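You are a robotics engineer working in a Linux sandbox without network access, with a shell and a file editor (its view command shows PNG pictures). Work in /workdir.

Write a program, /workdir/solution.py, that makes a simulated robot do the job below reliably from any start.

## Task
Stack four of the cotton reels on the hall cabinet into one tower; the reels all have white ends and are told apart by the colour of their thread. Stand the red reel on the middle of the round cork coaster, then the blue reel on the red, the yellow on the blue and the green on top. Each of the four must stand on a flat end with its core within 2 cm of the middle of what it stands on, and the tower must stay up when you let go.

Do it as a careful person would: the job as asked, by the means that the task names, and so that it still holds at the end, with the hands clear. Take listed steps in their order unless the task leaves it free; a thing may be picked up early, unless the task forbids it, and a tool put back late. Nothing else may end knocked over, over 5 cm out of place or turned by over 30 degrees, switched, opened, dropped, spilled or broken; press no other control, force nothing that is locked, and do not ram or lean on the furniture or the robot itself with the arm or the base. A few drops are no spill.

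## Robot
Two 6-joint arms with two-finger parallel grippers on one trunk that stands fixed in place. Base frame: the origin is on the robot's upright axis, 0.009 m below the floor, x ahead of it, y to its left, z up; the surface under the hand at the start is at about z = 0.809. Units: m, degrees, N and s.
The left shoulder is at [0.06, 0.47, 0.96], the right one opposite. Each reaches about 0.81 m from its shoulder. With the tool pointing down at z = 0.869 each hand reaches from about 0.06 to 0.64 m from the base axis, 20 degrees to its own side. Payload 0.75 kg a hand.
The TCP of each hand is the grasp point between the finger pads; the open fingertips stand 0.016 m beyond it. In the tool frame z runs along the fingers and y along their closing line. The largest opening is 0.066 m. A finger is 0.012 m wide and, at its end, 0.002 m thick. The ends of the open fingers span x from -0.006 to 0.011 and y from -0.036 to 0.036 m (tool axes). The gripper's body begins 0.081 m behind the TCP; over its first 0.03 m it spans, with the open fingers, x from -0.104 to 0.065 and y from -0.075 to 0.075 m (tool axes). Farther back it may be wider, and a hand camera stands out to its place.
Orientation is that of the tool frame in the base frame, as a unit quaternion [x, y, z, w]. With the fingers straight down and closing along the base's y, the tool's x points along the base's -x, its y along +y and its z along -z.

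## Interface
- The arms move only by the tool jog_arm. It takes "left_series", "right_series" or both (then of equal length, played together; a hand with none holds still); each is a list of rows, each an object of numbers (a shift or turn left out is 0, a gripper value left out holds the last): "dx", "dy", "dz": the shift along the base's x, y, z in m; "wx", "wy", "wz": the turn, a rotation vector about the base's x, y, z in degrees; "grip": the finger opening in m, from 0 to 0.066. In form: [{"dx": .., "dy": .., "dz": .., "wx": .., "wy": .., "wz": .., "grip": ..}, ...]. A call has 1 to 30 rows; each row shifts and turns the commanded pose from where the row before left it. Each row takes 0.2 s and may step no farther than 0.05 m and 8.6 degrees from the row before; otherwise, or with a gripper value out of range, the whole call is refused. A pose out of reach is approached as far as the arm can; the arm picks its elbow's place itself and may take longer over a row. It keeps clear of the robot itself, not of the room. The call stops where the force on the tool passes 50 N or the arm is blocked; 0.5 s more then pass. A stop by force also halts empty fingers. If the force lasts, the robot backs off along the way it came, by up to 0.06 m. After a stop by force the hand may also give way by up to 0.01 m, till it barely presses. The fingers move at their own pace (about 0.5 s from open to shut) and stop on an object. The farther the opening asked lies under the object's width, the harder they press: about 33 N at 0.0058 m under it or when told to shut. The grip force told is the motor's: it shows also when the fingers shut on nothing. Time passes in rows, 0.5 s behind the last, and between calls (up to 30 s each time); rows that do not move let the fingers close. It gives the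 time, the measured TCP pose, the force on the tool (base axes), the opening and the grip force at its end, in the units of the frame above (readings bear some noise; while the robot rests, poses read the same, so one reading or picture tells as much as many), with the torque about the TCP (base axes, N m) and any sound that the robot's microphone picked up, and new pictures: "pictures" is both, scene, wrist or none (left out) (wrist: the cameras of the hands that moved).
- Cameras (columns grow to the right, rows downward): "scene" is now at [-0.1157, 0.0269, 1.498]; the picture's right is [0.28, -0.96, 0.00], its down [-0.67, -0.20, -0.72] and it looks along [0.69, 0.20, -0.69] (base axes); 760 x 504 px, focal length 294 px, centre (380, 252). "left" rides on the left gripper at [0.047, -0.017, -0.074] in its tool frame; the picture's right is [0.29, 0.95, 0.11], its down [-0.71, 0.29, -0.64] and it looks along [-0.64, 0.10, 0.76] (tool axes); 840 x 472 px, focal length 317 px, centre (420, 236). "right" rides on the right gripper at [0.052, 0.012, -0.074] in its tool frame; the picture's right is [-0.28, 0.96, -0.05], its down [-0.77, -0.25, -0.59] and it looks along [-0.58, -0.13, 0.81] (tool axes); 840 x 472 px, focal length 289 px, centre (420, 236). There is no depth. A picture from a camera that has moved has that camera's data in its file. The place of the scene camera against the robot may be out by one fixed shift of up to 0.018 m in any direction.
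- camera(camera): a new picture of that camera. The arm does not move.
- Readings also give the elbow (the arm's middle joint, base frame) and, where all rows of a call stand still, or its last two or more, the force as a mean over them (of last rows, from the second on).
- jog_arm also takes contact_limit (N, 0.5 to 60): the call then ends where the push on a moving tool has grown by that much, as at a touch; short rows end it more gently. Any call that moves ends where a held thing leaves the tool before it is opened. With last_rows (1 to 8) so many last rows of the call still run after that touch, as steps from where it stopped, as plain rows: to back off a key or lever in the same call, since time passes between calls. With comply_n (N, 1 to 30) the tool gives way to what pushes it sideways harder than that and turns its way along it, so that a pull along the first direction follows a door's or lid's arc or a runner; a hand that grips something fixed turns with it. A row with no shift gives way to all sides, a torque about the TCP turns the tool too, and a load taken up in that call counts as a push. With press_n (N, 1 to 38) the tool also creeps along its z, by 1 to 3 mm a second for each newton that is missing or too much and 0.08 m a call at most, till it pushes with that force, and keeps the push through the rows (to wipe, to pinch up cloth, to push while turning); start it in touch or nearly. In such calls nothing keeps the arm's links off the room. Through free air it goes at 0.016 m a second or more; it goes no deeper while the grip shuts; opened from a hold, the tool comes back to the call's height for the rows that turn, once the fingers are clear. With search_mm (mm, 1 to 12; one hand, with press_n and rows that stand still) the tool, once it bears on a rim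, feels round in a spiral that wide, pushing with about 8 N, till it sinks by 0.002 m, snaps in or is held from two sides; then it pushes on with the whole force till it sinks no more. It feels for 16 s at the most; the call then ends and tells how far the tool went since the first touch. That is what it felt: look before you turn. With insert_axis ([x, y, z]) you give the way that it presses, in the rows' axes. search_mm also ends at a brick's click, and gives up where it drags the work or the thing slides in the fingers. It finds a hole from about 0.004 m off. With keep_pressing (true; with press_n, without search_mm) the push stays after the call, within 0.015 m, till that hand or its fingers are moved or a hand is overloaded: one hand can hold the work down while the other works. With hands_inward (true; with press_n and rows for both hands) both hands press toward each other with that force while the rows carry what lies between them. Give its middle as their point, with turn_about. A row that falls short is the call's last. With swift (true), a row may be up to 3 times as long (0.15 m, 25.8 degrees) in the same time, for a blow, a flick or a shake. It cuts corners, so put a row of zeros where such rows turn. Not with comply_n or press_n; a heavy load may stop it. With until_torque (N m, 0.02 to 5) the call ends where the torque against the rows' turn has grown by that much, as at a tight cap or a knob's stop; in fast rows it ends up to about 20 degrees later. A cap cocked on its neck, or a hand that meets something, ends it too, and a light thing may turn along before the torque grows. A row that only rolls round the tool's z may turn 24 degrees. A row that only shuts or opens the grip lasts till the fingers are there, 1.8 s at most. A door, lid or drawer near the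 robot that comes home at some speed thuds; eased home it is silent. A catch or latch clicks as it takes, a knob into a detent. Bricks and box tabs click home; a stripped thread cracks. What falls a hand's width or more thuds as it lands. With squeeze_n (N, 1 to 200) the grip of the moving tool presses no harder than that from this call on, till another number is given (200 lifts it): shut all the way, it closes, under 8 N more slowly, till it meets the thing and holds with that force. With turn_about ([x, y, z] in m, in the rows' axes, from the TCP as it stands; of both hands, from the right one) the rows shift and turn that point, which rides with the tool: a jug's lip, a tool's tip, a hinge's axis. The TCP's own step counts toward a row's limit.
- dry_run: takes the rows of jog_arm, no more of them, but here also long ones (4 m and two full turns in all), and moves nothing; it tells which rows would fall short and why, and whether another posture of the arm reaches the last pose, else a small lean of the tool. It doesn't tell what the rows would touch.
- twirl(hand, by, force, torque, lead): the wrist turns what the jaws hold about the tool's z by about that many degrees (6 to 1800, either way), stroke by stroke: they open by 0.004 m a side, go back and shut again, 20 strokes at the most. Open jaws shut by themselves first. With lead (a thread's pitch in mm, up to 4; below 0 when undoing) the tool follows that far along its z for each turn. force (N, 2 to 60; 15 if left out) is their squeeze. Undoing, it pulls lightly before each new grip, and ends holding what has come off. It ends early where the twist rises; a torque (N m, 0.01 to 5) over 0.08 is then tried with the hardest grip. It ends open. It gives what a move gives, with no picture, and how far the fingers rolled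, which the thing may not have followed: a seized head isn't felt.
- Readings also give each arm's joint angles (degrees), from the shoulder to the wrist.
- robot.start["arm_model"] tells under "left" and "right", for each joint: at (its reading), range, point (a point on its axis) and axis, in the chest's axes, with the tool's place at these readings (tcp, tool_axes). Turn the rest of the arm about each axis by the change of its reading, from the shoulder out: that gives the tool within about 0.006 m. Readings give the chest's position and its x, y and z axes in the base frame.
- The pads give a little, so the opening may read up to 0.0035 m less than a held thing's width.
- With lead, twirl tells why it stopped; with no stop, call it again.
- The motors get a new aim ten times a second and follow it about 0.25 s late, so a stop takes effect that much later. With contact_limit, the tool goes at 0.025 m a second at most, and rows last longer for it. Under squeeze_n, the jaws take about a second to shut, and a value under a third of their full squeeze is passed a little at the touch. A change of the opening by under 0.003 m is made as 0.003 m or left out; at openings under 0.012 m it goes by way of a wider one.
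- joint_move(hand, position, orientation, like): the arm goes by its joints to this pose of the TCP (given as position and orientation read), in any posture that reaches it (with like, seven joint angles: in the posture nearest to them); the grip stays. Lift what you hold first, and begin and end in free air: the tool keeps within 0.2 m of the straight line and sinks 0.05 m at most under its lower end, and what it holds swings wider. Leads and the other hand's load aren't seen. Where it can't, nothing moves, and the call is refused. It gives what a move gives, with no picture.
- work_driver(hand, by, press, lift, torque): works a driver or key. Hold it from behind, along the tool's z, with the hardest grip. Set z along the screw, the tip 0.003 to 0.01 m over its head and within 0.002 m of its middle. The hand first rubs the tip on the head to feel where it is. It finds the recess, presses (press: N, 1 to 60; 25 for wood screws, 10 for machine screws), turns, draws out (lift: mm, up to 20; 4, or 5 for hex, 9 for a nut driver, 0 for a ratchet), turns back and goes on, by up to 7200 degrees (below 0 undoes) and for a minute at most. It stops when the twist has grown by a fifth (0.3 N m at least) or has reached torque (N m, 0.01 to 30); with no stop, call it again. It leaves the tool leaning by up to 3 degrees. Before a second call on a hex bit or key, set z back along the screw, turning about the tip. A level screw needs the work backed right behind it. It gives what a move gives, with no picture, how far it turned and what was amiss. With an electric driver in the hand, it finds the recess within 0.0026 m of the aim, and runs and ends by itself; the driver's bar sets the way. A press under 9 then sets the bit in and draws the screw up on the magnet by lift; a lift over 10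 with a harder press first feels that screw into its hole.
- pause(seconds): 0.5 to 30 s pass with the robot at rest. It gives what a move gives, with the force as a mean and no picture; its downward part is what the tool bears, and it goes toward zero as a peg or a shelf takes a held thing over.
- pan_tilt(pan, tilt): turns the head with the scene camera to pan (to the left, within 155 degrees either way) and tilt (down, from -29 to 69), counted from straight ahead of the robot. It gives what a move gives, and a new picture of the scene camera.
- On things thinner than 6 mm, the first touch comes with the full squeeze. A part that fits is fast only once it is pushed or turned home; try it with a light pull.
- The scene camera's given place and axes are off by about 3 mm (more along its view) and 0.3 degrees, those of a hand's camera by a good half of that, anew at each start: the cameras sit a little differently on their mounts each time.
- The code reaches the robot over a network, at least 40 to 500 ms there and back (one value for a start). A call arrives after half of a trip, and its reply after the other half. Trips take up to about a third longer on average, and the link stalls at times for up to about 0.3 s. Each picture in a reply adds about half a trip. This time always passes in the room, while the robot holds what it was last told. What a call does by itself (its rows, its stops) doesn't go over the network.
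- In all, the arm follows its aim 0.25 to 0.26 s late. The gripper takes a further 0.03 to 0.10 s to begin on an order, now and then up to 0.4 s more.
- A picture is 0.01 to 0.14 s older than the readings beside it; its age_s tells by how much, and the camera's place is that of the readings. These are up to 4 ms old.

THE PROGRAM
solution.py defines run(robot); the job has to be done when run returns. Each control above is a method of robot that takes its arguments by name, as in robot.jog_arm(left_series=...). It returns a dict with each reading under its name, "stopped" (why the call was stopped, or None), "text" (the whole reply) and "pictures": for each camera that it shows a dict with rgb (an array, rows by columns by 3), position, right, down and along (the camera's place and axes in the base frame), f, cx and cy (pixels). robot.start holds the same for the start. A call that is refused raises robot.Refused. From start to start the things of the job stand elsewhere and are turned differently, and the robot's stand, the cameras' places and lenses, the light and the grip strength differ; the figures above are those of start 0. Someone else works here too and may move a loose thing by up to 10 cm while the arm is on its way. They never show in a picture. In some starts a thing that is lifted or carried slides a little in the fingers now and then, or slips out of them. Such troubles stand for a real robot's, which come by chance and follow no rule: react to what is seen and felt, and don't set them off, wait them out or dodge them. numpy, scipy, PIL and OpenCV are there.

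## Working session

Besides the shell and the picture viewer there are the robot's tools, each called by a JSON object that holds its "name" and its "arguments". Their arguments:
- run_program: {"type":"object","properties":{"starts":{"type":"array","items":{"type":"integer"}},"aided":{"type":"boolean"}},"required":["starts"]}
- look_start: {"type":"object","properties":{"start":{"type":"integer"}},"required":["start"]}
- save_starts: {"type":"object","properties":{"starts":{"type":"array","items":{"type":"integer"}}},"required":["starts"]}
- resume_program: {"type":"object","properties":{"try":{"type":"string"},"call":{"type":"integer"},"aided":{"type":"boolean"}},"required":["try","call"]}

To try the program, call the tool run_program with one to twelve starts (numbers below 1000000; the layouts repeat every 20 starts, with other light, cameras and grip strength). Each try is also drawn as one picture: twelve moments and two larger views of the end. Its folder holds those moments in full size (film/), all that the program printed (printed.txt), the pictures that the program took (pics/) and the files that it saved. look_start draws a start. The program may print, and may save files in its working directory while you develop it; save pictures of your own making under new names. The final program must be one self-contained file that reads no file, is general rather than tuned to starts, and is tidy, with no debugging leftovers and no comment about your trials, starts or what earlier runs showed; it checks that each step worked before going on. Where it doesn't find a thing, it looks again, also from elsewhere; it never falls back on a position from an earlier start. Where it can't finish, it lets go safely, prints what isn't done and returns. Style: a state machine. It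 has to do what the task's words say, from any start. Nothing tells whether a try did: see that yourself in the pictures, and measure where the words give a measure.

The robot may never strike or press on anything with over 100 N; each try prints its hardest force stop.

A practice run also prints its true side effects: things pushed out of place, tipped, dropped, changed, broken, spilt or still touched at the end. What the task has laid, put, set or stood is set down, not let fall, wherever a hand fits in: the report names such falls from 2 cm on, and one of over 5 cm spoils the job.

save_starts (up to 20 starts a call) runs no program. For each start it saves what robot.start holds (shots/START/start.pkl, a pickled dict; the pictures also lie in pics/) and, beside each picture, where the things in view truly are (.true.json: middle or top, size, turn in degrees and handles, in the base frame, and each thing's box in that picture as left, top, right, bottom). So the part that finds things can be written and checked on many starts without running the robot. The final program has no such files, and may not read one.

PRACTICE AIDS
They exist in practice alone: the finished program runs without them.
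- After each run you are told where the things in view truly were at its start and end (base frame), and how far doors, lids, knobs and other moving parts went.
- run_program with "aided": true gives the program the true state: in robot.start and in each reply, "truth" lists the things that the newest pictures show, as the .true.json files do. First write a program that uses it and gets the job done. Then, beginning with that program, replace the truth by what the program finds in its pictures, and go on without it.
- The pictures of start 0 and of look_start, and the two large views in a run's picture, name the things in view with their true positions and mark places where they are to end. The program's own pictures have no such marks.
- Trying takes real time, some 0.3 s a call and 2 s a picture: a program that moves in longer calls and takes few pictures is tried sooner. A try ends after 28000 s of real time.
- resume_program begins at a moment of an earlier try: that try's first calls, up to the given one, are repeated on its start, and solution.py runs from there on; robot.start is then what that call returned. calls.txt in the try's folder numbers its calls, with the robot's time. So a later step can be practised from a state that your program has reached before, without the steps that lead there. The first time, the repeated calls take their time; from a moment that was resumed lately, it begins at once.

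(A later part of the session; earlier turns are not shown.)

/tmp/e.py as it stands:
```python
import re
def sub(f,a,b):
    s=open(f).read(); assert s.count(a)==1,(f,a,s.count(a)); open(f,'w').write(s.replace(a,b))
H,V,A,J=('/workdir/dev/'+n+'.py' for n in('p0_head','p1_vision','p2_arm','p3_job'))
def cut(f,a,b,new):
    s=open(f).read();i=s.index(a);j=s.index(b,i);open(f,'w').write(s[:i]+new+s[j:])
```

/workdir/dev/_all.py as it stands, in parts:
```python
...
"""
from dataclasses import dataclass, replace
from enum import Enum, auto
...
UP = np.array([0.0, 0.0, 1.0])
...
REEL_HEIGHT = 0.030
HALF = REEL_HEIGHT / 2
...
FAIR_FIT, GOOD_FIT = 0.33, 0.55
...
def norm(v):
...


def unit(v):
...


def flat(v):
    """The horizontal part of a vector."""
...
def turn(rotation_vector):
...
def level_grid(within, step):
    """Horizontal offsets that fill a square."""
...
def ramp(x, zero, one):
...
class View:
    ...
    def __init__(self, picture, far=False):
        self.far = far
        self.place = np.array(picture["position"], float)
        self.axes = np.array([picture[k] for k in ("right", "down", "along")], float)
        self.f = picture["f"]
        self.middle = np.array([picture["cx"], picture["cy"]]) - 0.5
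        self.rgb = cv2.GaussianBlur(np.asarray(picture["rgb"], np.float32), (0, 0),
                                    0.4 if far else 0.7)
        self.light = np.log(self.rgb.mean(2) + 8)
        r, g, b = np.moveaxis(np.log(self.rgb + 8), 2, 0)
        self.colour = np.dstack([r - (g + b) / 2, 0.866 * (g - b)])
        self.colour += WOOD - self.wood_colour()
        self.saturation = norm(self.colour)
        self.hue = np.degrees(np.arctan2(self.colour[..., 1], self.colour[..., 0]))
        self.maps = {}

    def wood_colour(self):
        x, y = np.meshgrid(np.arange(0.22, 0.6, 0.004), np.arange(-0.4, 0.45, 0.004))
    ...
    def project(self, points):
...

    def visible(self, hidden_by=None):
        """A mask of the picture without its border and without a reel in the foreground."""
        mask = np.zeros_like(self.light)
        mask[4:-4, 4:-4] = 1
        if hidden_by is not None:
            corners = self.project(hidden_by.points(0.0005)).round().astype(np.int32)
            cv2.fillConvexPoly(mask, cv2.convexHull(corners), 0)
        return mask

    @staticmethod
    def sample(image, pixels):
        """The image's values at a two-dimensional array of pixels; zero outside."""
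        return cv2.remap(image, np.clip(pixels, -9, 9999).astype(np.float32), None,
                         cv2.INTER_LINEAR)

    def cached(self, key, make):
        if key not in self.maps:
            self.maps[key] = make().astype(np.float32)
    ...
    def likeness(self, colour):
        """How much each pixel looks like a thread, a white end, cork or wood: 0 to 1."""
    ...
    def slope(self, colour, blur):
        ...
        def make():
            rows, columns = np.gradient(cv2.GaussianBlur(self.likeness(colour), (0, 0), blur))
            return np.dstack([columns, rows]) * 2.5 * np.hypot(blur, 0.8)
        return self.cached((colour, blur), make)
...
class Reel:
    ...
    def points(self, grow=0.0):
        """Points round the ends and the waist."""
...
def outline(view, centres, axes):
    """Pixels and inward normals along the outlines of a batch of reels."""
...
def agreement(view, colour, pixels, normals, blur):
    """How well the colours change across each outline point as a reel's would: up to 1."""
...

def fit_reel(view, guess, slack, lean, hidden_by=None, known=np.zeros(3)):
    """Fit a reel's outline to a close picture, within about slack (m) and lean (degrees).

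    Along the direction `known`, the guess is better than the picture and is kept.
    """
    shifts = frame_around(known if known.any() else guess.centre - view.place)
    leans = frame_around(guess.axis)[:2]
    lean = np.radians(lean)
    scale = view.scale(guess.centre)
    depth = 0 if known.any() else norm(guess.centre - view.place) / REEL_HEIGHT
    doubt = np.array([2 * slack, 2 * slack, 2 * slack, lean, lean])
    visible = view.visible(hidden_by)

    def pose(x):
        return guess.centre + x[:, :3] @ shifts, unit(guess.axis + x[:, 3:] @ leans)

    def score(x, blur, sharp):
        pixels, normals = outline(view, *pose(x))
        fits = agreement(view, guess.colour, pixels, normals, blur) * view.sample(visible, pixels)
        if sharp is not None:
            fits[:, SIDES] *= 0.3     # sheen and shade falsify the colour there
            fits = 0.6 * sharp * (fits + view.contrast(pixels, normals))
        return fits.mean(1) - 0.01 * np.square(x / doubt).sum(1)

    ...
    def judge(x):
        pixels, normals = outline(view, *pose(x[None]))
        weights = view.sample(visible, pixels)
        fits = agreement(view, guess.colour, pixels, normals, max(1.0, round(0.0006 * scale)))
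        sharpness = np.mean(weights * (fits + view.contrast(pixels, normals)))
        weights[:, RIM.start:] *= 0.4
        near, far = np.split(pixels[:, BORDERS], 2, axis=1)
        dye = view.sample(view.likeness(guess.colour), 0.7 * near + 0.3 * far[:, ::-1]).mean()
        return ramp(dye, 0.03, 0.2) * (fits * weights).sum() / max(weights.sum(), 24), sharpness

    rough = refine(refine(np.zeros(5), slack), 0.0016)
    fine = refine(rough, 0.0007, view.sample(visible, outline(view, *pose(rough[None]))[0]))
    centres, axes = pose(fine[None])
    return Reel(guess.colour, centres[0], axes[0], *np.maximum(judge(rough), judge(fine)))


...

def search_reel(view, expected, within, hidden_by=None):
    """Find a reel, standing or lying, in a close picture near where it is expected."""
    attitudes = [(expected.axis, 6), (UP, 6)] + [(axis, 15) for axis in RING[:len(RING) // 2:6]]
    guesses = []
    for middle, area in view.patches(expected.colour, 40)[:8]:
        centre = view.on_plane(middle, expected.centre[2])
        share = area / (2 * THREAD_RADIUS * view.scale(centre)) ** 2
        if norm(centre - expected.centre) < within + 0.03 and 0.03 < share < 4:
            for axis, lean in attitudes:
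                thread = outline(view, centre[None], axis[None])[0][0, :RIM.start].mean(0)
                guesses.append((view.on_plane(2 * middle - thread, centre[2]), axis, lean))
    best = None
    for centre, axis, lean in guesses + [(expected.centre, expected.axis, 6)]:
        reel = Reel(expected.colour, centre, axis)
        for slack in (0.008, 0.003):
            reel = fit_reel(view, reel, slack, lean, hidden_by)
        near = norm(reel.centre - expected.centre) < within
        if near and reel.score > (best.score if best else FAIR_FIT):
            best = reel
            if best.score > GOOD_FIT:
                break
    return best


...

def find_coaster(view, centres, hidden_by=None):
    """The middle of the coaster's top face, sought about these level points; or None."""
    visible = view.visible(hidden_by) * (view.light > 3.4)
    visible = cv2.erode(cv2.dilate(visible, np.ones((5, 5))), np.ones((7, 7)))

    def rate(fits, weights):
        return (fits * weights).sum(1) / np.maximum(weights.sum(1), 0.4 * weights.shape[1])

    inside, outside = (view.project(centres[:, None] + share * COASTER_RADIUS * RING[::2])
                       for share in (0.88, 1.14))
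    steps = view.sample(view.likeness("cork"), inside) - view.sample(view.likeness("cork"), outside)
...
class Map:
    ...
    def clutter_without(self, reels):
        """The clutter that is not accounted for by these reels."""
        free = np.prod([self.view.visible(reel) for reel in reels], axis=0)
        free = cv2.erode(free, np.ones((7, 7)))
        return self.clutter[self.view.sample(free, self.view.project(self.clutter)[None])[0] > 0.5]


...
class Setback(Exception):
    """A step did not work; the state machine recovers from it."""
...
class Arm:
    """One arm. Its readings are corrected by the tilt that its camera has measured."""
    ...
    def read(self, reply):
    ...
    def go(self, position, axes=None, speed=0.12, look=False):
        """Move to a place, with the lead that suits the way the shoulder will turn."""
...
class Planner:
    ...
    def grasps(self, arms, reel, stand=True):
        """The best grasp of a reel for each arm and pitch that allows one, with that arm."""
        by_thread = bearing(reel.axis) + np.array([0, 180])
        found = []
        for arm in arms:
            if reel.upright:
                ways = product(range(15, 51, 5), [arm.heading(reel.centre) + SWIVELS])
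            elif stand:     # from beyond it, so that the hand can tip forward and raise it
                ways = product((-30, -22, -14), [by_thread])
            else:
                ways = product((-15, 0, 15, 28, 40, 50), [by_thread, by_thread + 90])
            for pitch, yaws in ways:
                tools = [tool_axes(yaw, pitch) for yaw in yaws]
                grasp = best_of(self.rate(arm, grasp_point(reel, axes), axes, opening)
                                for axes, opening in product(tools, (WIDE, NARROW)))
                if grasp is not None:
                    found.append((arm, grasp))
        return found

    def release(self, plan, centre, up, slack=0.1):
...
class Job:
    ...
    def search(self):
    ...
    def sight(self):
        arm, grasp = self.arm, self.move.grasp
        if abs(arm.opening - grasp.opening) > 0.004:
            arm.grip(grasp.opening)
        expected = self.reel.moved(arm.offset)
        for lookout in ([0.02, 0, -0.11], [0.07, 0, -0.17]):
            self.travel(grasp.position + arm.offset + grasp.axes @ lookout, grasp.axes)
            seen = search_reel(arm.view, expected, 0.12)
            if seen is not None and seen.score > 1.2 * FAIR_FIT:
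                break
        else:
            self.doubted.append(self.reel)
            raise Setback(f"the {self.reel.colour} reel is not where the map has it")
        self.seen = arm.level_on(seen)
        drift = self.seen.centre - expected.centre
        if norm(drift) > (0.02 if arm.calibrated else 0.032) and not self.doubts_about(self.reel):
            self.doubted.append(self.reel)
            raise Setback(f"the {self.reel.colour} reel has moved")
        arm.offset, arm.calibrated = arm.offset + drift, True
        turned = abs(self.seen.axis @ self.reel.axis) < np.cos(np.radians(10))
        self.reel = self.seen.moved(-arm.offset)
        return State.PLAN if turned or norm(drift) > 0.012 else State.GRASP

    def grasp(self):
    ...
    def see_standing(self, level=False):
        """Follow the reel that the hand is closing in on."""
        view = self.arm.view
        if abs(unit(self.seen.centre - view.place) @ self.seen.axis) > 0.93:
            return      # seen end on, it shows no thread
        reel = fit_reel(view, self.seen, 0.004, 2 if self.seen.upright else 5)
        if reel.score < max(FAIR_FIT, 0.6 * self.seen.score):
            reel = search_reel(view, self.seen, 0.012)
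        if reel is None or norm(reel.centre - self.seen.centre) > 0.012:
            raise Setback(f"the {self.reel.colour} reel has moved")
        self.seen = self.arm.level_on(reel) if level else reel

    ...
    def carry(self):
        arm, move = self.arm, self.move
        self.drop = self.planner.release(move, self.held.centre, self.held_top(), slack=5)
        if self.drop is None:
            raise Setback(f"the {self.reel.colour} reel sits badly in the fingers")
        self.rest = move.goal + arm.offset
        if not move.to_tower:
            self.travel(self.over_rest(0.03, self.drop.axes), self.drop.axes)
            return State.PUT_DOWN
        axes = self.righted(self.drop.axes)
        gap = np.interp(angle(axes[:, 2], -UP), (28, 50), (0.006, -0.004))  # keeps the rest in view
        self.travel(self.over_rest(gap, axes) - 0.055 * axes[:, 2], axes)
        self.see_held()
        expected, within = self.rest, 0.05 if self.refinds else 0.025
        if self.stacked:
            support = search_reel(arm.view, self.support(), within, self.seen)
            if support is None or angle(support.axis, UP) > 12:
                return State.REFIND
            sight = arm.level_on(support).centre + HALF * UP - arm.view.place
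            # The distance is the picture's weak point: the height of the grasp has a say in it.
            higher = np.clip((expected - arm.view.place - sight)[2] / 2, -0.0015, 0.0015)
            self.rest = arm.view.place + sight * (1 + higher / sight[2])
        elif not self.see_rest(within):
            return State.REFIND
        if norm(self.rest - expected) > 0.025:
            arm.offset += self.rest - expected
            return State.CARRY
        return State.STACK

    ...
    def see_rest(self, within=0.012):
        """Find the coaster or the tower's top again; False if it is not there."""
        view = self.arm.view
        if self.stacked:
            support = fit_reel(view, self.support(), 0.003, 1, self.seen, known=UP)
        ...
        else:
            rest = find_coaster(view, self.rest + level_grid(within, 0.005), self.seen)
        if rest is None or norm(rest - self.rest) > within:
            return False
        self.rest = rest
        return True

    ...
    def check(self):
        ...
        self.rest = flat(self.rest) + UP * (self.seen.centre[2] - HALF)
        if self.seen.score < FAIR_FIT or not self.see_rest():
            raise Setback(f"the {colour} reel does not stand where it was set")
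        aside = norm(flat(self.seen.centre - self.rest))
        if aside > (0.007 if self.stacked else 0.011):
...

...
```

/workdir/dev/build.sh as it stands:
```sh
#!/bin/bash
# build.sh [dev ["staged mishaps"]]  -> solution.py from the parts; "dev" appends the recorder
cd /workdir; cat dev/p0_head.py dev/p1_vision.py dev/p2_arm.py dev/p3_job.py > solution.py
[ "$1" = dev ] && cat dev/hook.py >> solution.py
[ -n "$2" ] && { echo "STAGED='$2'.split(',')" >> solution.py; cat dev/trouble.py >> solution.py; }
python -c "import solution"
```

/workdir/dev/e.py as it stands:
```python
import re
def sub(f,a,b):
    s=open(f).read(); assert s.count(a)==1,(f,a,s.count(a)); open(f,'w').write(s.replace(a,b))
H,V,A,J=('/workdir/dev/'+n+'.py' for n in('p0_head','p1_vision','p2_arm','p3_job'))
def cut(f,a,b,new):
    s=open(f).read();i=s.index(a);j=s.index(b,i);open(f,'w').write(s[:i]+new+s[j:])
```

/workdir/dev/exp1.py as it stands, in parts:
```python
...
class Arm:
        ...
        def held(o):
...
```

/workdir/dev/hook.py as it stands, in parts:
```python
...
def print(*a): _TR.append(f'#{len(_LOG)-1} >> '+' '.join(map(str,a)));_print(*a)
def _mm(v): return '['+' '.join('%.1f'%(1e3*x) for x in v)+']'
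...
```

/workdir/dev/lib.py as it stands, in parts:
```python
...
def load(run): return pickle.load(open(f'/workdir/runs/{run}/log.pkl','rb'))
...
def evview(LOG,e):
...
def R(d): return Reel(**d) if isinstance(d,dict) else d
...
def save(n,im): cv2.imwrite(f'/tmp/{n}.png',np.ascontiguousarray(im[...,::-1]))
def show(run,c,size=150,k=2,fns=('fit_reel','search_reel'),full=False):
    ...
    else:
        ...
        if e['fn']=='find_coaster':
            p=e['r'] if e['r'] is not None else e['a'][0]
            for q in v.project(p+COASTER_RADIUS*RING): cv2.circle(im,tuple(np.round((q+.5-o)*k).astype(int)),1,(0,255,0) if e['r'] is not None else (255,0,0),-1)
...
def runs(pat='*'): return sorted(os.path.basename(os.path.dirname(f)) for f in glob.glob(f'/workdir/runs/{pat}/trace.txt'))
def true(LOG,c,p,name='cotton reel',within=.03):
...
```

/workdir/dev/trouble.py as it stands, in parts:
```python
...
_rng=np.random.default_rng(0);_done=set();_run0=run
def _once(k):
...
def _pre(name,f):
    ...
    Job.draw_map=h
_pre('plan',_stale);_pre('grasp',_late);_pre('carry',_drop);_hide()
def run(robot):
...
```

View /tmp/w.png

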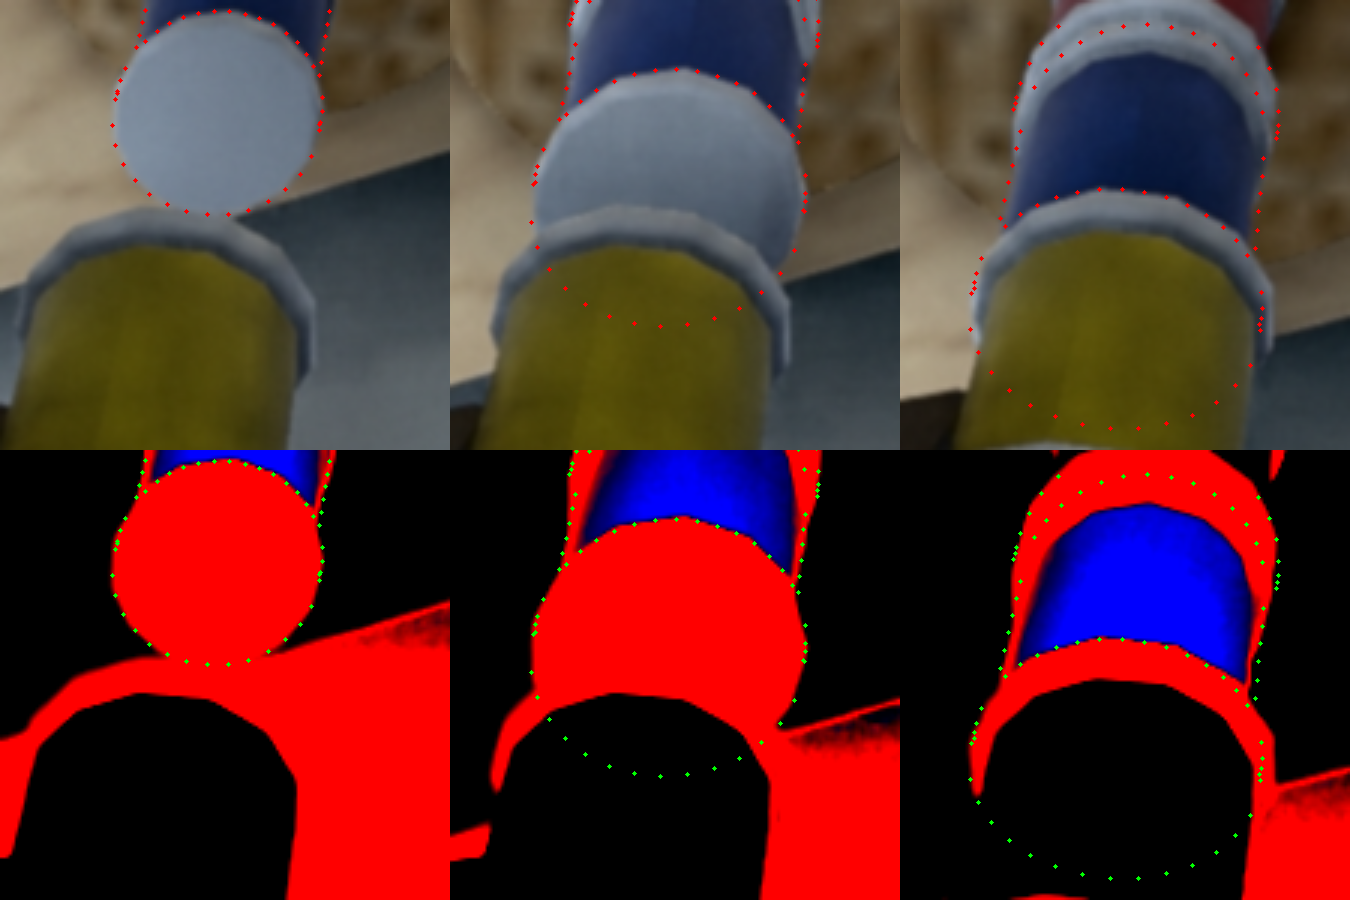

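```bash
cd /workdir; cat > dev/t_rest.py <<'E'
import sys;sys.path.insert(0,'/workdir/dev')
import os;os.environ['OMP_NUM_THREADS']=os.environ['OPENBLAS_NUM_THREADS']='1'
from lib import *
from multiprocessing import Pool
cv2.setNumThreads(1)
def one(run):
    LOG,EV=load(run);out=[]
    for e in EV:
        if e['by']!='see_rest' or e['r'] is None: continue
        v=evview(LOG,e);c=e['call']
        hs=[R(x['r']) for x in EV if x['call']==c and x['by'] in('track_held_reel','check')]
        if not hs: continue
        h=R(e['a'][-1]) if isinstance(e['a'][-1],dict) and len(e['a'])>1 else hs[0]
        th=true(LOG,c,h.centre)
        if e['fn']=='fit_reel':
            g=R(e['a'][0]);old=R(e['r']).centre;ts=true(LOG,c,old)
            g.centre=g.centre.copy();g.centre[2]=min(g.centre[2],h.centre[2]-REEL_HEIGHT)
            r=fit_reel(v.without(h),g,.003,1,known=UP);new=r.centre;s=(R(e['r']).score,r.score);dz=.03
        else:
            old=e['r'];ts=true(LOG,c,old,'coaster');pts=e['a'][0].copy();pts[:,2]=min(pts[0,2],h.centre[2]-HALF)
            new=find_coaster(v.without(h),pts);s=(1,1);dz=.018
            if new is None: print('lost',run,c);continue
        if th is None or ts is None or th is ts: continue
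        d=np.array(ts['centre'])-th['centre']
        out.append((e['fn']=='fit_reel',-d[2]-dz,norm(flat(old-h.centre-d)),norm(flat(new-h.centre-d)),*s,run,c))
    return out
with Pool(2) as p: O=sum(p.map(one,sum((runs(a) for a in sys.argv[1:]),[])),[])
D=np.array([o[:6] for o in O],float)
for k in(1,0):
  for a,b in((-1,.002),(.002,.008),(.008,1)):
    m=(D[:,0]==k)&(D[:,1]>=a)&(D[:,1]<b);P=lambda x,q:np.percentile(x,q).round(2)
    print('reel' if k else 'cork',b,m.sum(),'old',P(1e3*D[m,2],[50,90,100]),'new',P(1e3*D[m,3],[50,90,100]),'score',P(D[m,4],[0,5,50]),P(D[m,5],[0,5,50]))
for o in sorted(O,key=lambda o:-o[3])[:5]+sorted(O,key=lambda o:o[5])[:5]: print(np.round(o[:6],4),o[6:])
E
cd /tmp && cat > ed3.py <<'E'
from e import *
sub(H,'from dataclasses','from copy import copy\nfrom dataclasses')
sub(V,'''        self.maps = {}

''','''        self.visible = np.pad(np.ones_like(self.light[4:-4, 4:-4]), 4)
        self.maps = {}

''')
cut(V,'''    def visible(self''','''    @staticmethod''','''    def without(self, *reels):
        """This view with some reels in the foreground masked out."""
        view = copy(self)
        view.visible, view.maps = self.visible.copy(), {}
        for reel in reels:
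            corners = self.project(reel.points(0.0008)).round().astype(np.int32)
            cv2.fillConvexPoly(view.visible, cv2.convexHull(corners), 0)
        return view

''')
sub(V,'''            rows, columns = np.gradient(cv2.GaussianBlur(self.likeness(colour), (0, 0), blur))
            return np.dstack([columns, rows]) * 2.5 * np.hypot(blur, 0.8)''','''            steps = np.dstack(np.gradient(self.likeness(colour))[::-1]) * self.visible[..., None]
            return cv2.GaussianBlur(steps, (0, 0), blur) * 2.5 * np.hypot(blur, 0.8)''')
sub(V,'lean, hidden_by=None, known','lean, known')
sub(V,'''    visible = view.visible(hidden_by)

''','''
''')
sub(V,'''        fits = agreement(view, guess.colour, pixels, normals, blur) * view.sample(visible, pixels)
''','''        fits = agreement(view, guess.colour, pixels, normals, blur)
''')
sub(V,'''weights = view.sample(visible, pixels)''','''weights = view.sample(view.visible, pixels)''')
sub(V,'''view.sample(visible, outline(view''','''view.sample(view.visible, outline(view''')
sub(V,'within, hidden_by=None):','within):')
sub(V,'slack, lean, hidden_by)','slack, lean)')
sub(V,'centres, hidden_by=None):','centres):')
sub(V,'view.visible(hidden_by) * (view','view.visible * (view')
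sub(V,'''        free = np.prod([self.view.visible(reel) for reel in reels], axis=0)
        free = cv2.erode(free, np.ones((7, 7)))''','''        free = cv2.erode(self.view.without(*reels).visible, np.ones((7, 7)))''')
sub(J,'search_reel(arm.view, self.support(), within, self.seen)','search_reel(arm.view.without(self.seen), self.support(), within)')
cut(J,'''        view = self.arm.view
        if self.stacked:''','''        if rest is None or''','''        view = self.arm.view.without(self.seen)
        self.rest = flat(self.rest) + UP * min(self.rest[2], self.seen.centre[2] - HALF)
        if self.stacked:
            support = fit_reel(view, self.support(), 0.003, 1, known=UP)
            rest = support.centre + HALF * UP if support.score > 0.75 * FAIR_FIT else None
        else:
            rest = find_coaster(view, self.rest + level_grid(within, 0.005))
''')
sub(J,'''        if self.seen.score < FAIR_FIT or not self.see_rest():
            raise Setback(f"the {colour} reel does not stand where it was set")
''','''        if self.seen.score < FAIR_FIT:
            raise Setback(f"the {colour} reel does not stand where it was set")
        self.see_rest()
''')
sub(A,'''                if grasp is not None:
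                    found.append((arm, grasp))''','''                if grasp is not None:
                    end_on = abs(unit(grasp.axes @ arm.camera) @ reel.axis)     # hides the thread
                    grasp.cost += 8 * ramp(end_on, 0.75, 1)
                    found.append((arm, grasp))''')
E
python ed3.py; cd /workdir; grep -n "hidden_by\|arm.camera\|self.camera" dev/p?_*.py; time python dev/t_rest.py '010*' '016*' '015*'
```

```text
dev/p2_arm.py:31:        self.camera = self.to_tool(self.view.place)
dev/p2_arm.py:32:        self.camera_body = self.to_tool(self.view.place - 0.01 * self.view.axes[2])
dev/p2_arm.py:177:                 (self.camera_body - 0.011, self.camera_body + 0.011)]
dev/p2_arm.py:272:                    end_on = abs(unit(grasp.axes @ arm.camera) @ reel.axis)     # hides the thread
reel 0.002 100 old [1.03 1.91 3.59] new [0.95 1.63 3.37] score [0.19 0.31 0.67] [0.34 0.44 0.66]
reel 0.008 92 old [1.06 1.94 7.05] new [1.06 1.84 3.36] score [0.33 0.37 0.63] [0.34 0.39 0.63]
reel 1 82 old [1.33 2.43 6.03] new [1.33 2.44 6.02] score [0.36 0.37 0.57] [0.36 0.37 0.57]
cork 0.002 32 old [2.11 3.3  4.74] new [1.97 3.2  3.93] score [1. 1. 1.] [1. 1. 1.]
cork 0.008 32 old [2.01 3.76 5.12] new [2.02 3.94 5.13] score [1. 1. 1.] [1. 1. 1.]
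cork 1 45 old [2.97 5.58 8.61] new [2.97 5.58 8.58] score [1. 1. 1.] [1. 1. 1.]
[0.     0.058  0.0086 0.0086 1.     1.    ] ('010_start15', 16)
[0.     0.06   0.0063 0.0063 1.     1.    ] ('010_start9', 15)
[0.     0.056  0.0061 0.0061 1.     1.    ] ('010_start13', 14)
[1.     0.008  0.006  0.006  0.4216 0.4225] ('010_start9', 104)
[0.     0.01   0.0059 0.0059 1.     1.    ] ('010_start15', 18)
[1.     0.001  0.0027 0.0017 0.3525 0.3416] ('010_start10', 155)
[1.     0.006  0.0014 0.0014 0.3632 0.3437] ('010_start10', 151)
[1.     0.007  0.0013 0.0012 0.3643 0.3449] ('010_start10', 150)
[1.     0.     0.0009 0.0015 0.3708 0.3457] ('010_start10', 159)
[1.     0.001  0.0012 0.0009 0.3634 0.3472] ('010_start10', 126)
real	0m40.886s
user	1m14.164s
sys	0m3.019s
```

```bash
cd /workdir; python - <<'E'
import sys;sys.path.insert(0,'/tmp')
from e import *
sub(J,'''            raise Setback(f"the {self.reel.colour} reel has moved")
        self.seen = self.arm''','''            raise Setback(f"the {self.reel.colour} reel is no longer seen where it was")
        self.seen = self.arm''')
sub('dev/trouble.py',"_pre('plan',_stale);","""_job=[]
def _slide():
    g=Arm.grip
    def h(a,o):
        if o==0 and _once('slide '+_job[0].reel.colour):
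            d=np.array([_rng.uniform(-.005,.005),0,_rng.uniform(-.008,-.003)]);t=_rng.choice([-1,1])*_rng.uniform(8,22);_TR.append(f'slide {_mm(d)} {t:.0f}')
            a.go(a.position+a.axes@d,turn(a.axes[:,1]*t)@a.axes,speed=.02)
        g(a,o)
    Arm.grip=h
def _belief(s):
    if _once('belief '+s.reel.colour):
        s.held=replace(s.held,centre=s.held.centre+np.array([_rng.uniform(-.003,.003),0,-_rng.uniform(.004,.008)]),axis=turn([0,_rng.uniform(-20,20),0])@s.held.axis)
_slide();_pre('plan',lambda s:_job.insert(0,s));_pre('stack',_belief)
_pre('plan',_stale);""")
E
dev/build.sh dev "slide red,slide blue,belief yellow,slide green,hide coaster,hide yellow" && echo ok
```

```text
ok
```

{"name": "run_program", "arguments": {"starts": [301,305,309,311,313], "aided": true}}

```text
start 301: the program ran to its end; ended at 388 s after 190 calls; force stops 0; side effects: none; picture: runs/017_start301/film.png
truly, at the start (base frame, m): cotton reel middle [0.272, -0.057, 0.812], turned -106.0 degrees; coaster middle [0.395, 0.087, 0.8], turned 93.0 degrees; cotton reel middle [0.466, 0.005, 0.812], turned -106.0 degrees; cotton reel middle [0.279, 0.213, 0.812], turned 137.0 degrees; cotton reel middle [0.423, 0.259, 0.812], turned 139.0 degrees; cotton reel middle [0.307, 0.303, 0.812], turned 93.0 degrees; meter key middle [0.352, 0.439, 0.806], turned 71.0 degrees; key bowl middle [0.431, -0.223, 0.812], turned 76.0 degrees; top hall cabinet drawer middle [0.34, 0.085, 0.633], slid to 0.0 (shut 0.0, open 0.208)
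truly, at the end (base frame, m): cotton reel middle [0.393, 0.089, 0.818], turned -85.0 degrees; coaster middle [0.395, 0.087, 0.8], turned 93.0 degrees; cotton reel middle [0.399, 0.087, 0.848], turned -107.0 degrees; cotton reel middle [0.399, 0.086, 0.878], turned 77.0 degrees; cotton reel middle [0.4, 0.083, 0.908], turned 106.0 degrees; cotton reel middle [0.307, 0.303, 0.812], turned 93.0 degrees; meter key middle [0.352, 0.439, 0.806], turned 71.0 degrees; key bowl middle [0.431, -0.223, 0.812], turned 76.0 degrees; room thermostat dial middle [0.56, -0.355, 1.327], turned to 60.0 degrees (shut 0.0, open 240.0)
truly, parts that move: top hall cabinet drawer slides from 0 (shut) to 208 (open) mm: 0 at the start, 0 to 0 on the way, 0 at the end; room thermostat dial turns from 0 (shut) to 240 (open) degrees: 60 at the start, 60 to 60 on the way, 60 at the end; right hall cabinet door turns from 0 (shut) to 108 (open) degrees: 0 at the start, 0 to 0 on the way, 0 at the end; left hall cabinet door turns from 0 (shut) to 108 (open) degrees: 0 at the start, 0 to 0 on the way, 0 at the end
The red reel stands, 0 mm from the middle.
The blue reel stands, 5 mm from the middle.
The yellow reel stands, 1 mm from the middle.
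REFIND: the hand camera does not find the place for the reel
The green reel stands, 4 mm from the middle.
Done: the tower stands on the coaster, red, blue, yellow, green.

start 305: the program ran to its end; ended at 448 s after 181 calls; force stops 0; side effects: none; picture: runs/017_start305/film.png
truly, at the start (base frame, m): cotton reel middle [0.314, -0.131, 0.823], turned -166.0 degrees; coaster middle [0.488, 0.017, 0.811], turned -143.0 degrees; cotton reel middle [0.4, -0.102, 0.823], turned 142.0 degrees; cotton reel middle [0.352, 0.147, 0.823], turned -6.0 degrees; cotton reel middle [0.412, 0.174, 0.823], turned 44.0 degrees; cotton reel middle [0.358, 0.239, 0.823], turned 89.0 degrees; key bowl middle [0.406, -0.255, 0.823], turned 122.0 degrees; meter key middle [0.428, 0.35, 0.817], turned 123.0 degrees; glue stick middle [0.5, 0.441, 0.856], turned -124.0 degrees; top hall cabinet drawer middle [0.376, 0.019, 0.643], slid to 0.0 (shut 0.0, open 0.208); room thermostat dial middle [0.563, -0.436, 1.338], turned to 60.0 degrees (shut 0.0, open 240.0)
truly, at the end (base frame, m): cotton reel middle [0.488, 0.016, 0.829], turned -146.0 degrees; coaster middle [0.488, 0.017, 0.811], turned -143.0 degrees; cotton reel middle [0.489, 0.017, 0.859], turned 140.0 degrees; cotton reel middle [0.487, 0.017, 0.889], turned -33.0 degrees; cotton reel middle [0.486, 0.019, 0.919], turned 71.0 degrees; cotton reel middle [0.358, 0.239, 0.823], turned 89.0 degrees; meter key middle [0.428, 0.35, 0.817], turned 123.0 degrees; key bowl middle [0.406, -0.255, 0.823], turned 122.0 degrees; glue stick middle [0.5, 0.441, 0.856], turned -124.0 degrees; room thermostat dial middle [0.563, -0.436, 1.338], turned to 60.0 degrees (shut 0.0, open 240.0)
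truly, parts that move: top hall cabinet drawer slides from 0 (shut) to 208 (open) mm: 0 at the start, 0 to 0 on the way, 0 at the end; room thermostat dial turns from 0 (shut) to 240 (open) degrees: 60 at the start, 60 to 60 on the way, 60 at the end; right hall cabinet door turns from 0 (shut) to 108 (open) degrees: 0 at the start, 0 to 0 on the way, 0 at the end; left hall cabinet door turns from 0 (shut) to 108 (open) degrees: 0 at the start, 0 to 0 on the way, 0 at the end
The red reel stands, 2 mm from the middle.
The blue reel stands, 1 mm from the middle.
The yellow reel stands, 2 mm from the middle.
REFIND: the hand camera does not find the place for the reel
The green reel stands, 1 mm from the middle.
Done: the tower stands on the coaster, red, blue, yellow, green.

start 309: the program ran to its end; ended at 521 s after 237 calls; force stops 0; side effects: none; picture: runs/017_start309/film.png
truly, at the start (base frame, m): cotton reel middle [0.342, -0.1, 0.811], turned 114.0 degrees; coaster middle [0.452, 0.074, 0.799], turned 98.0 degrees; cotton reel middle [0.486, -0.066, 0.811], turned 179.0 degrees; cotton reel middle [0.322, 0.205, 0.811], turned 58.0 degrees; cotton reel middle [0.508, 0.228, 0.811], turned -125.0 degrees; cotton reel middle [0.305, 0.295, 0.811], turned 91.0 degrees; key bowl middle [0.403, -0.275, 0.811], turned 85.0 degrees; meter key middle [0.297, 0.362, 0.805], turned 85.0 degrees; jar lid middle [0.455, 0.512, 0.887], turned 177.0 degrees; top hall cabinet drawer middle [0.331, 0.075, 0.631], slid to 0.0 (shut 0.0, open 0.208); preserve jar middle [0.455, 0.512, 0.838], turned 177.0 degrees
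truly, at the end (base frame, m): cotton reel middle [0.455, 0.073, 0.817], turned 20.0 degrees; coaster middle [0.452, 0.074, 0.799], turned 98.0 degrees; cotton reel middle [0.455, 0.074, 0.847], turned -170.0 degrees; cotton reel middle [0.456, 0.077, 0.877], turned 11.0 degrees; cotton reel middle [0.454, 0.079, 0.907], turned -172.0 degrees; cotton reel middle [0.305, 0.295, 0.811], turned 91.0 degrees; meter key middle [0.297, 0.362, 0.805], turned 85.0 degrees; key bowl middle [0.403, -0.275, 0.811], turned 85.0 degrees; jar lid middle [0.455, 0.512, 0.887], turned 177.0 degrees; preserve jar middle [0.455, 0.512, 0.838], turned 177.0 degrees; room thermostat dial middle [0.537, -0.371, 1.326], turned to 60.0 degrees (shut 0.0, open 240.0)
truly, parts that move: top hall cabinet drawer slides from 0 (shut) to 208 (open) mm: 0 at the start, 0 to 0 on the way, 0 at the end; room thermostat dial turns from 0 (shut) to 240 (open) degrees: 60 at the start, 60 to 60 on the way, 60 at the end; right hall cabinet door turns from 0 (shut) to 108 (open) degrees: 0 at the start, 0 to 0 on the way, 0 at the end; middle hall cabinet drawer slides from 0 (shut) to 208 (open) mm: 0 at the start, 0 to 0 on the way, 0 at the end
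REFIND: the hand camera does not find the place for the reel
SIGHT: the red reel has moved
The red reel stands, 5 mm from the middle.
The blue reel stands, 2 mm from the middle.
The yellow reel stands, 3 mm from the middle.
The green reel stands, 4 mm from the middle.
Done: the tower stands on the coaster, red, blue, yellow, green.

start 311: the program ran to its end; ended at 564 s after 277 calls; force stops 0; side effects: none; picture: runs/017_start311/film.png
truly, at the start (base frame, m): cotton reel middle [0.326, -0.163, 0.812], turned -155.0 degrees; coaster middle [0.51, 0.015, 0.8], turned -168.0 degrees; cotton reel middle [0.398, -0.118, 0.812], turned -1.0 degrees; cotton reel middle [0.31, 0.097, 0.812], turned 47.0 degrees; cotton reel middle [0.354, 0.167, 0.812], turned -106.0 degrees; cotton reel middle [0.33, 0.232, 0.812], turned 88.0 degrees; meter key middle [0.406, 0.32, 0.806], turned 65.0 degrees; key bowl middle [0.423, -0.294, 0.812], turned 37.0 degrees; top hall cabinet drawer middle [0.345, 0.012, 0.633], slid to 0.0 (shut 0.0, open 0.208)
truly, at the end (base frame, m): cotton reel middle [0.512, 0.011, 0.818], turned -118.0 degrees; coaster middle [0.511, 0.014, 0.8], turned -169.0 degrees; cotton reel middle [0.511, 0.01, 0.848], turned 15.0 degrees; cotton reel middle [0.508, 0.009, 0.878], turned -4.0 degrees; cotton reel middle [0.509, 0.009, 0.908], turned -101.0 degrees; meter key middle [0.406, 0.32, 0.806], turned 65.0 degrees; cotton reel middle [0.33, 0.232, 0.812], turned 88.0 degrees; key bowl middle [0.423, -0.294, 0.812], turned 37.0 degrees; room thermostat dial middle [0.527, -0.445, 1.327], turned to 60.0 degrees (shut 0.0, open 240.0)
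truly, parts that move: top hall cabinet drawer slides from 0 (shut) to 208 (open) mm: 0 at the start, 0 to 0 on the way, 0 at the end; room thermostat dial turns from 0 (shut) to 240 (open) degrees: 60 at the start, 60 to 60 on the way, 60 at the end; right hall cabinet door turns from 0 (shut) to 108 (open) degrees: 0 at the start, 0 to 0 on the way, 0 at the end; middle hall cabinet drawer slides from 0 (shut) to 208 (open) mm: 0 at the start, 0 to 0 on the way, 0 at the end; left hall cabinet door turns from 0 (shut) to 108 (open) degrees: 0 at the start, 0 to 0 on the way, 0 at the end
REFIND: the hand camera does not find the place for the reel
The red reel stands, 3 mm from the middle.
The blue reel stands, 1 mm from the middle.
The yellow reel stands, 1 mm from the middle.
CARRY: the green reel sits badly in the fingers
REFIND: the hand camera does not find the place for the reel
The green reel stands, 1 mm from the middle.
Done: the tower stands on the coaster, red, blue, yellow, green.

start 313: the program ran to its end; ended at 459 s after 183 calls; force stops 0; side effects: none; picture: runs/017_start313/film.png
truly, at the start (base frame, m): cotton reel middle [0.314, -0.064, 0.821], turned 47.0 degrees; coaster middle [0.478, 0.086, 0.809], turned 154.0 degrees; cotton reel middle [0.511, -0.036, 0.821], turned 80.0 degrees; cotton reel middle [0.348, 0.111, 0.821], turned 74.0 degrees; cotton reel middle [0.495, 0.289, 0.821], turned -105.0 degrees; key bowl middle [0.42, -0.149, 0.821], turned 115.0 degrees; cotton reel middle [0.358, 0.317, 0.821], turned 93.0 degrees; meter key middle [0.321, 0.404, 0.815], turned 84.0 degrees; ginger beer can middle [0.519, 0.452, 0.863], turned 36.0 degrees; top hall cabinet drawer middle [0.392, 0.098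, 0.642], slid to 0.0 (shut 0.0, open 0.208)
truly, at the end (base frame, m): cotton reel middle [0.476, 0.087, 0.827], turned 69.0 degrees; coaster middle [0.478, 0.086, 0.809], turned 154.0 degrees; cotton reel middle [0.473, 0.088, 0.857], turned 100.0 degrees; cotton reel middle [0.47, 0.087, 0.887], turned 81.0 degrees; cotton reel middle [0.466, 0.089, 0.917], turned -144.0 degrees; cotton reel middle [0.358, 0.317, 0.821], turned 93.0 degrees; meter key middle [0.321, 0.404, 0.815], turned 84.0 degrees; ginger beer can middle [0.519, 0.452, 0.863], turned 36.0 degrees; key bowl middle [0.42, -0.149, 0.821], turned 115.0 degrees; room thermostat dial middle [0.614, -0.341, 1.336], turned to 60.0 degrees (shut 0.0, open 240.0)
truly, parts that move: top hall cabinet drawer slides from 0 (shut) to 208 (open) mm: 0 at the start, 0 to 0 on the way, 0 at the end; room thermostat dial turns from 0 (shut) to 240 (open) degrees: 60 at the start, 60 to 60 on the way, 60 at the end; right hall cabinet door turns from 0 (shut) to 108 (open) degrees: 0 at the start, 0 to 0 on the way, 0 at the end; middle hall cabinet drawer slides from 0 (shut) to 208 (open) mm: 0 at the start, 0 to 0 on the way, 0 at the end
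The red reel stands, 2 mm from the middle.
The blue reel stands, 2 mm from the middle.
SIGHT: the yellow reel has moved
The yellow reel stands, 2 mm from the middle.
GRASP: the green reel is not in the fingers
The green reel stands, 4 mm from the middle.
Done: the tower stands on the coaster, red, blue, yellow, green.
```

```bash
cd /workdir; for r in 301 305 309 311; do echo == $r; grep -B4 -m1 "carry: REFIND" runs/017_start$r/trace.txt | cut -c1-150; done; grep -A6 "staged slide green" runs/017_start31[13]/trace.txt -h| cut -c1-150; cat > /tmp/z.py <<'E'
import sys,re;sys.path.insert(0,'/workdir/dev')
from lib import *
ims=[]
for r in (301,305,309,311):
    run=f'017_start{r}';c=int(re.search(r'#(\d+) carry: REFIND',open(f'/workdir/runs/{run}/trace.txt').read())[1])
    ims.append(show(run,c,full=True)[:,120:720])
save('w',np.vstack([np.hstack(ims[:2]),np.hstack(ims[2:])]))
E
python /tmp/z.py
```

```text
== 301
slide [-2.4 0.0 -6.2] 13
#123 grasp: LIFT
#124 see_held: tool [3.3 -0.4 18.4] s0.39 lean 1.5 w 0.0282 lead 9 err [-1.9 -1.6 3.0] tilt 1
#127 see_held: tool [2.9 0.1 18.2] s0.46 lean 1.3 w 0.0282 lead -6 err [-1.4 -0.9 3.5] tilt 3
#127 carry: REFIND pitch 14 swivel -0 open 0.066 cost 1.0 rest-goal [0.0 0.0 0.0]
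== 305
slide [-1.7 0.0 -6.5] -17
#118 grasp: LIFT
#119 see_held: tool [15.4 0.4 18.4] s0.71 lean 2.3 w 0.0285 lead 12 err [0.8 -0.3 -2.2] tilt 2
#122 see_held: tool [15.3 1.1 18.2] s0.55 lean 0.3 w 0.0285 lead -7 err [4.0 7.8 -5.6] tilt 2
#122 carry: REFIND pitch 42 swivel 0 open 0.066 cost 1.0 rest-goal [0.0 0.0 0.0]
== 309
#23 grasp: LIFT
#24 see_held: tool [7.5 2.0 11.0] s0.72 lean 1.3 w 0.0264 lead 29 err [3.6 1.4 -5.5] tilt 0
#27 see_held: tool [7.2 2.2 10.9] s0.66 lean 1.0 w 0.0264 lead -7 err [-3.6 -9.2 -1.8] tilt 3
#27 see_rest: False miss [10.3 -39.3 -42.7] err [16.7 11.6 -4.5] tilt 0
#27 carry: REFIND pitch 47 swivel -30 open 0.066 cost 2.2 rest-goal [0.0 0.0 0.0]
== 311
#23 grasp: LIFT
#24 see_held: tool [7.3 1.3 6.0] s0.69 lean 2.1 w 0.0258 lead 30 err [-12.6 -9.5 7.0] tilt 1
#27 see_held: tool [7.2 1.5 6.0] s0.59 lean 1.0 w 0.0258 lead -10 err [-14.8 -10.8 1.8] tilt 4
#27 see_rest: False miss [35.1 -22.4 -40.5] err [-8.7 -21.2 8.3] tilt 0
#27 carry: REFIND pitch 50 swivel 15 open 0.066 cost 2.7 rest-goal [0.0 0.0 0.0]
#179 ***** staged slide green
slide [4.7 0.0 -3.3] -20
#181 grasp: LIFT
#182 see_held: tool [5.5 -0.2 6.0] s0.39 lean 5.0 w 0.0255 lead 29 err [7.3 -8.1 -2.1] tilt 0
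#182 >> CARRY: the green reel sits badly in the fingers
#183 recover: CARRY
#186 carry: PUT_DOWN pitch 50 swivel 15 open 0.066 cost 4.2 rest-goal [0.0 0.0 0.0]
--
#149 ***** staged slide green
slide [-1.6 0.0 -4.9] -12
#151 >> GRASP: the green reel is not in the fingers
#152 recover: WITHDRAW
#156 draw_map: coaster [474.0 81.3 806.0] tower [0.66, 0.54, 0.71] green [488.7 286.6 815.0] s0.75 lean 0.0
#156 plan: SIGHT green left pitch 25 swivel 15 open 0.066 cost 0.1 tower True stand True
#159 sight: GRASP green [490.0 297.8 815.2] s0.58 lean 0.0 offset [1.3 11.1 0.2] tilt 5.3 err [-1.0 7.8 -5.8] tilt 0Traceback (most recent call last):
  File "/tmp/z.py", line 6, in <module>
    ims.append(show(run,c,full=True)[:,120:720])
               ~~~~^^^^^^^^^^^^^^^^^
  File "/workdir/dev/lib.py", line 34, in show
    for q in v.project(p+COASTER_RADIUS*RING): cv2.circle(im,tuple(np.round((q+.5-o)*k).astype(int)),1,(0,255,0) if e['r'] is not None else (255,0,0),-1)
                       ~^~~~~~~~~~~~~~~~~~~~
ValueError: operands could not be broadcast together with shapes (121,3) (72,3) 
```

View /tmp/w.png

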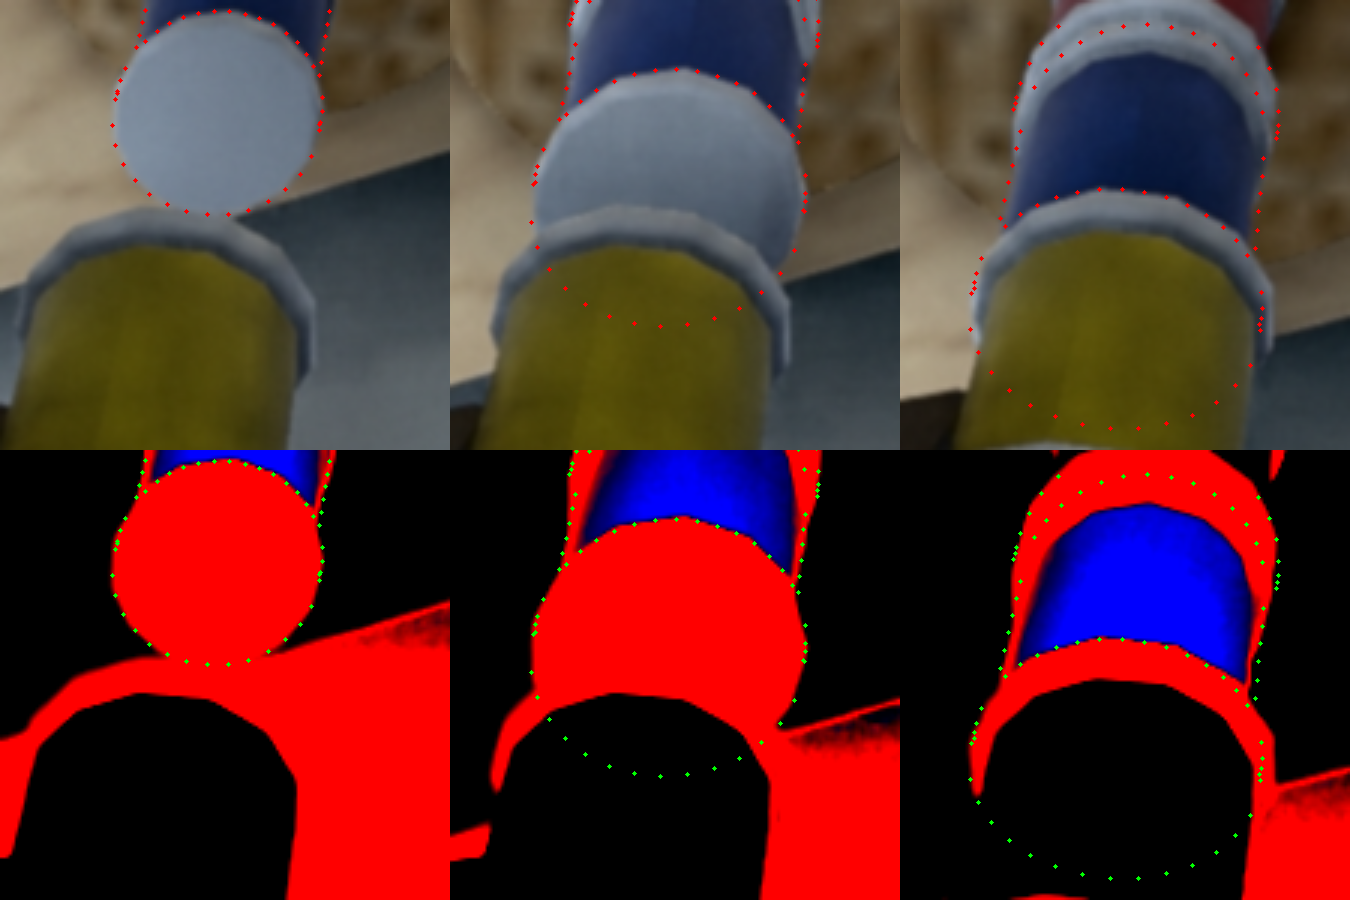

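```bash
cd /workdir; sed -i "s/else e\['a'\]\[0\]$/else e['a'][0].mean(0)/" dev/lib.py; rm /tmp/w.png; python /tmp/z.py; grep -h "REFIND\|refind\|draw_map" runs/017_start301/trace.txt | cut -c1-120 | sed -n 9,24p
```

```text
#127 carry: REFIND pitch 14 swivel -0 open 0.066 cost 1.0 rest-goal [0.0 0.0 0.0]
#130 draw_map: coaster [383.4 93.2 806.0] tower [0.57, 0.44, 0.62] green [376.8 224.3 815.0] s0.35 lean 90.0
#130 refind: CARRY
#133 carry: REFIND pitch 13 swivel 0 open 0.066 cost 1.1 rest-goal [0.0 0.0 0.0]
#136 draw_map: coaster [384.2 92.7 806.0] tower [0.6, 0.5, 0.67] 
#136 refind: CARRY
#139 carry: REFIND pitch 13 swivel 0 open 0.066 cost 1.2 rest-goal [0.0 0.0 0.0]
#142 draw_map: coaster [384.7 94.1 806.0] tower [0.59, 0.49, 0.57] green [363.2 227.5 815.0] s0.35 lean 90.0
#142 refind: CARRY
#145 carry: REFIND pitch 13 swivel -0 open 0.066 cost 1.1 rest-goal [0.0 0.0 0.0]
#145 >> REFIND: the hand camera does not find the place for the reel
#163 draw_map: coaster [383.2 93.1 806.0] tower [0.59, 0.44, 0.65] green [296.3 -22.6 815.0] s0.52 lean 0.0
#190 draw_map: coaster [383.3 93.1 806.0] tower [0.61, 0.4, 0.65, 0.5] 
```

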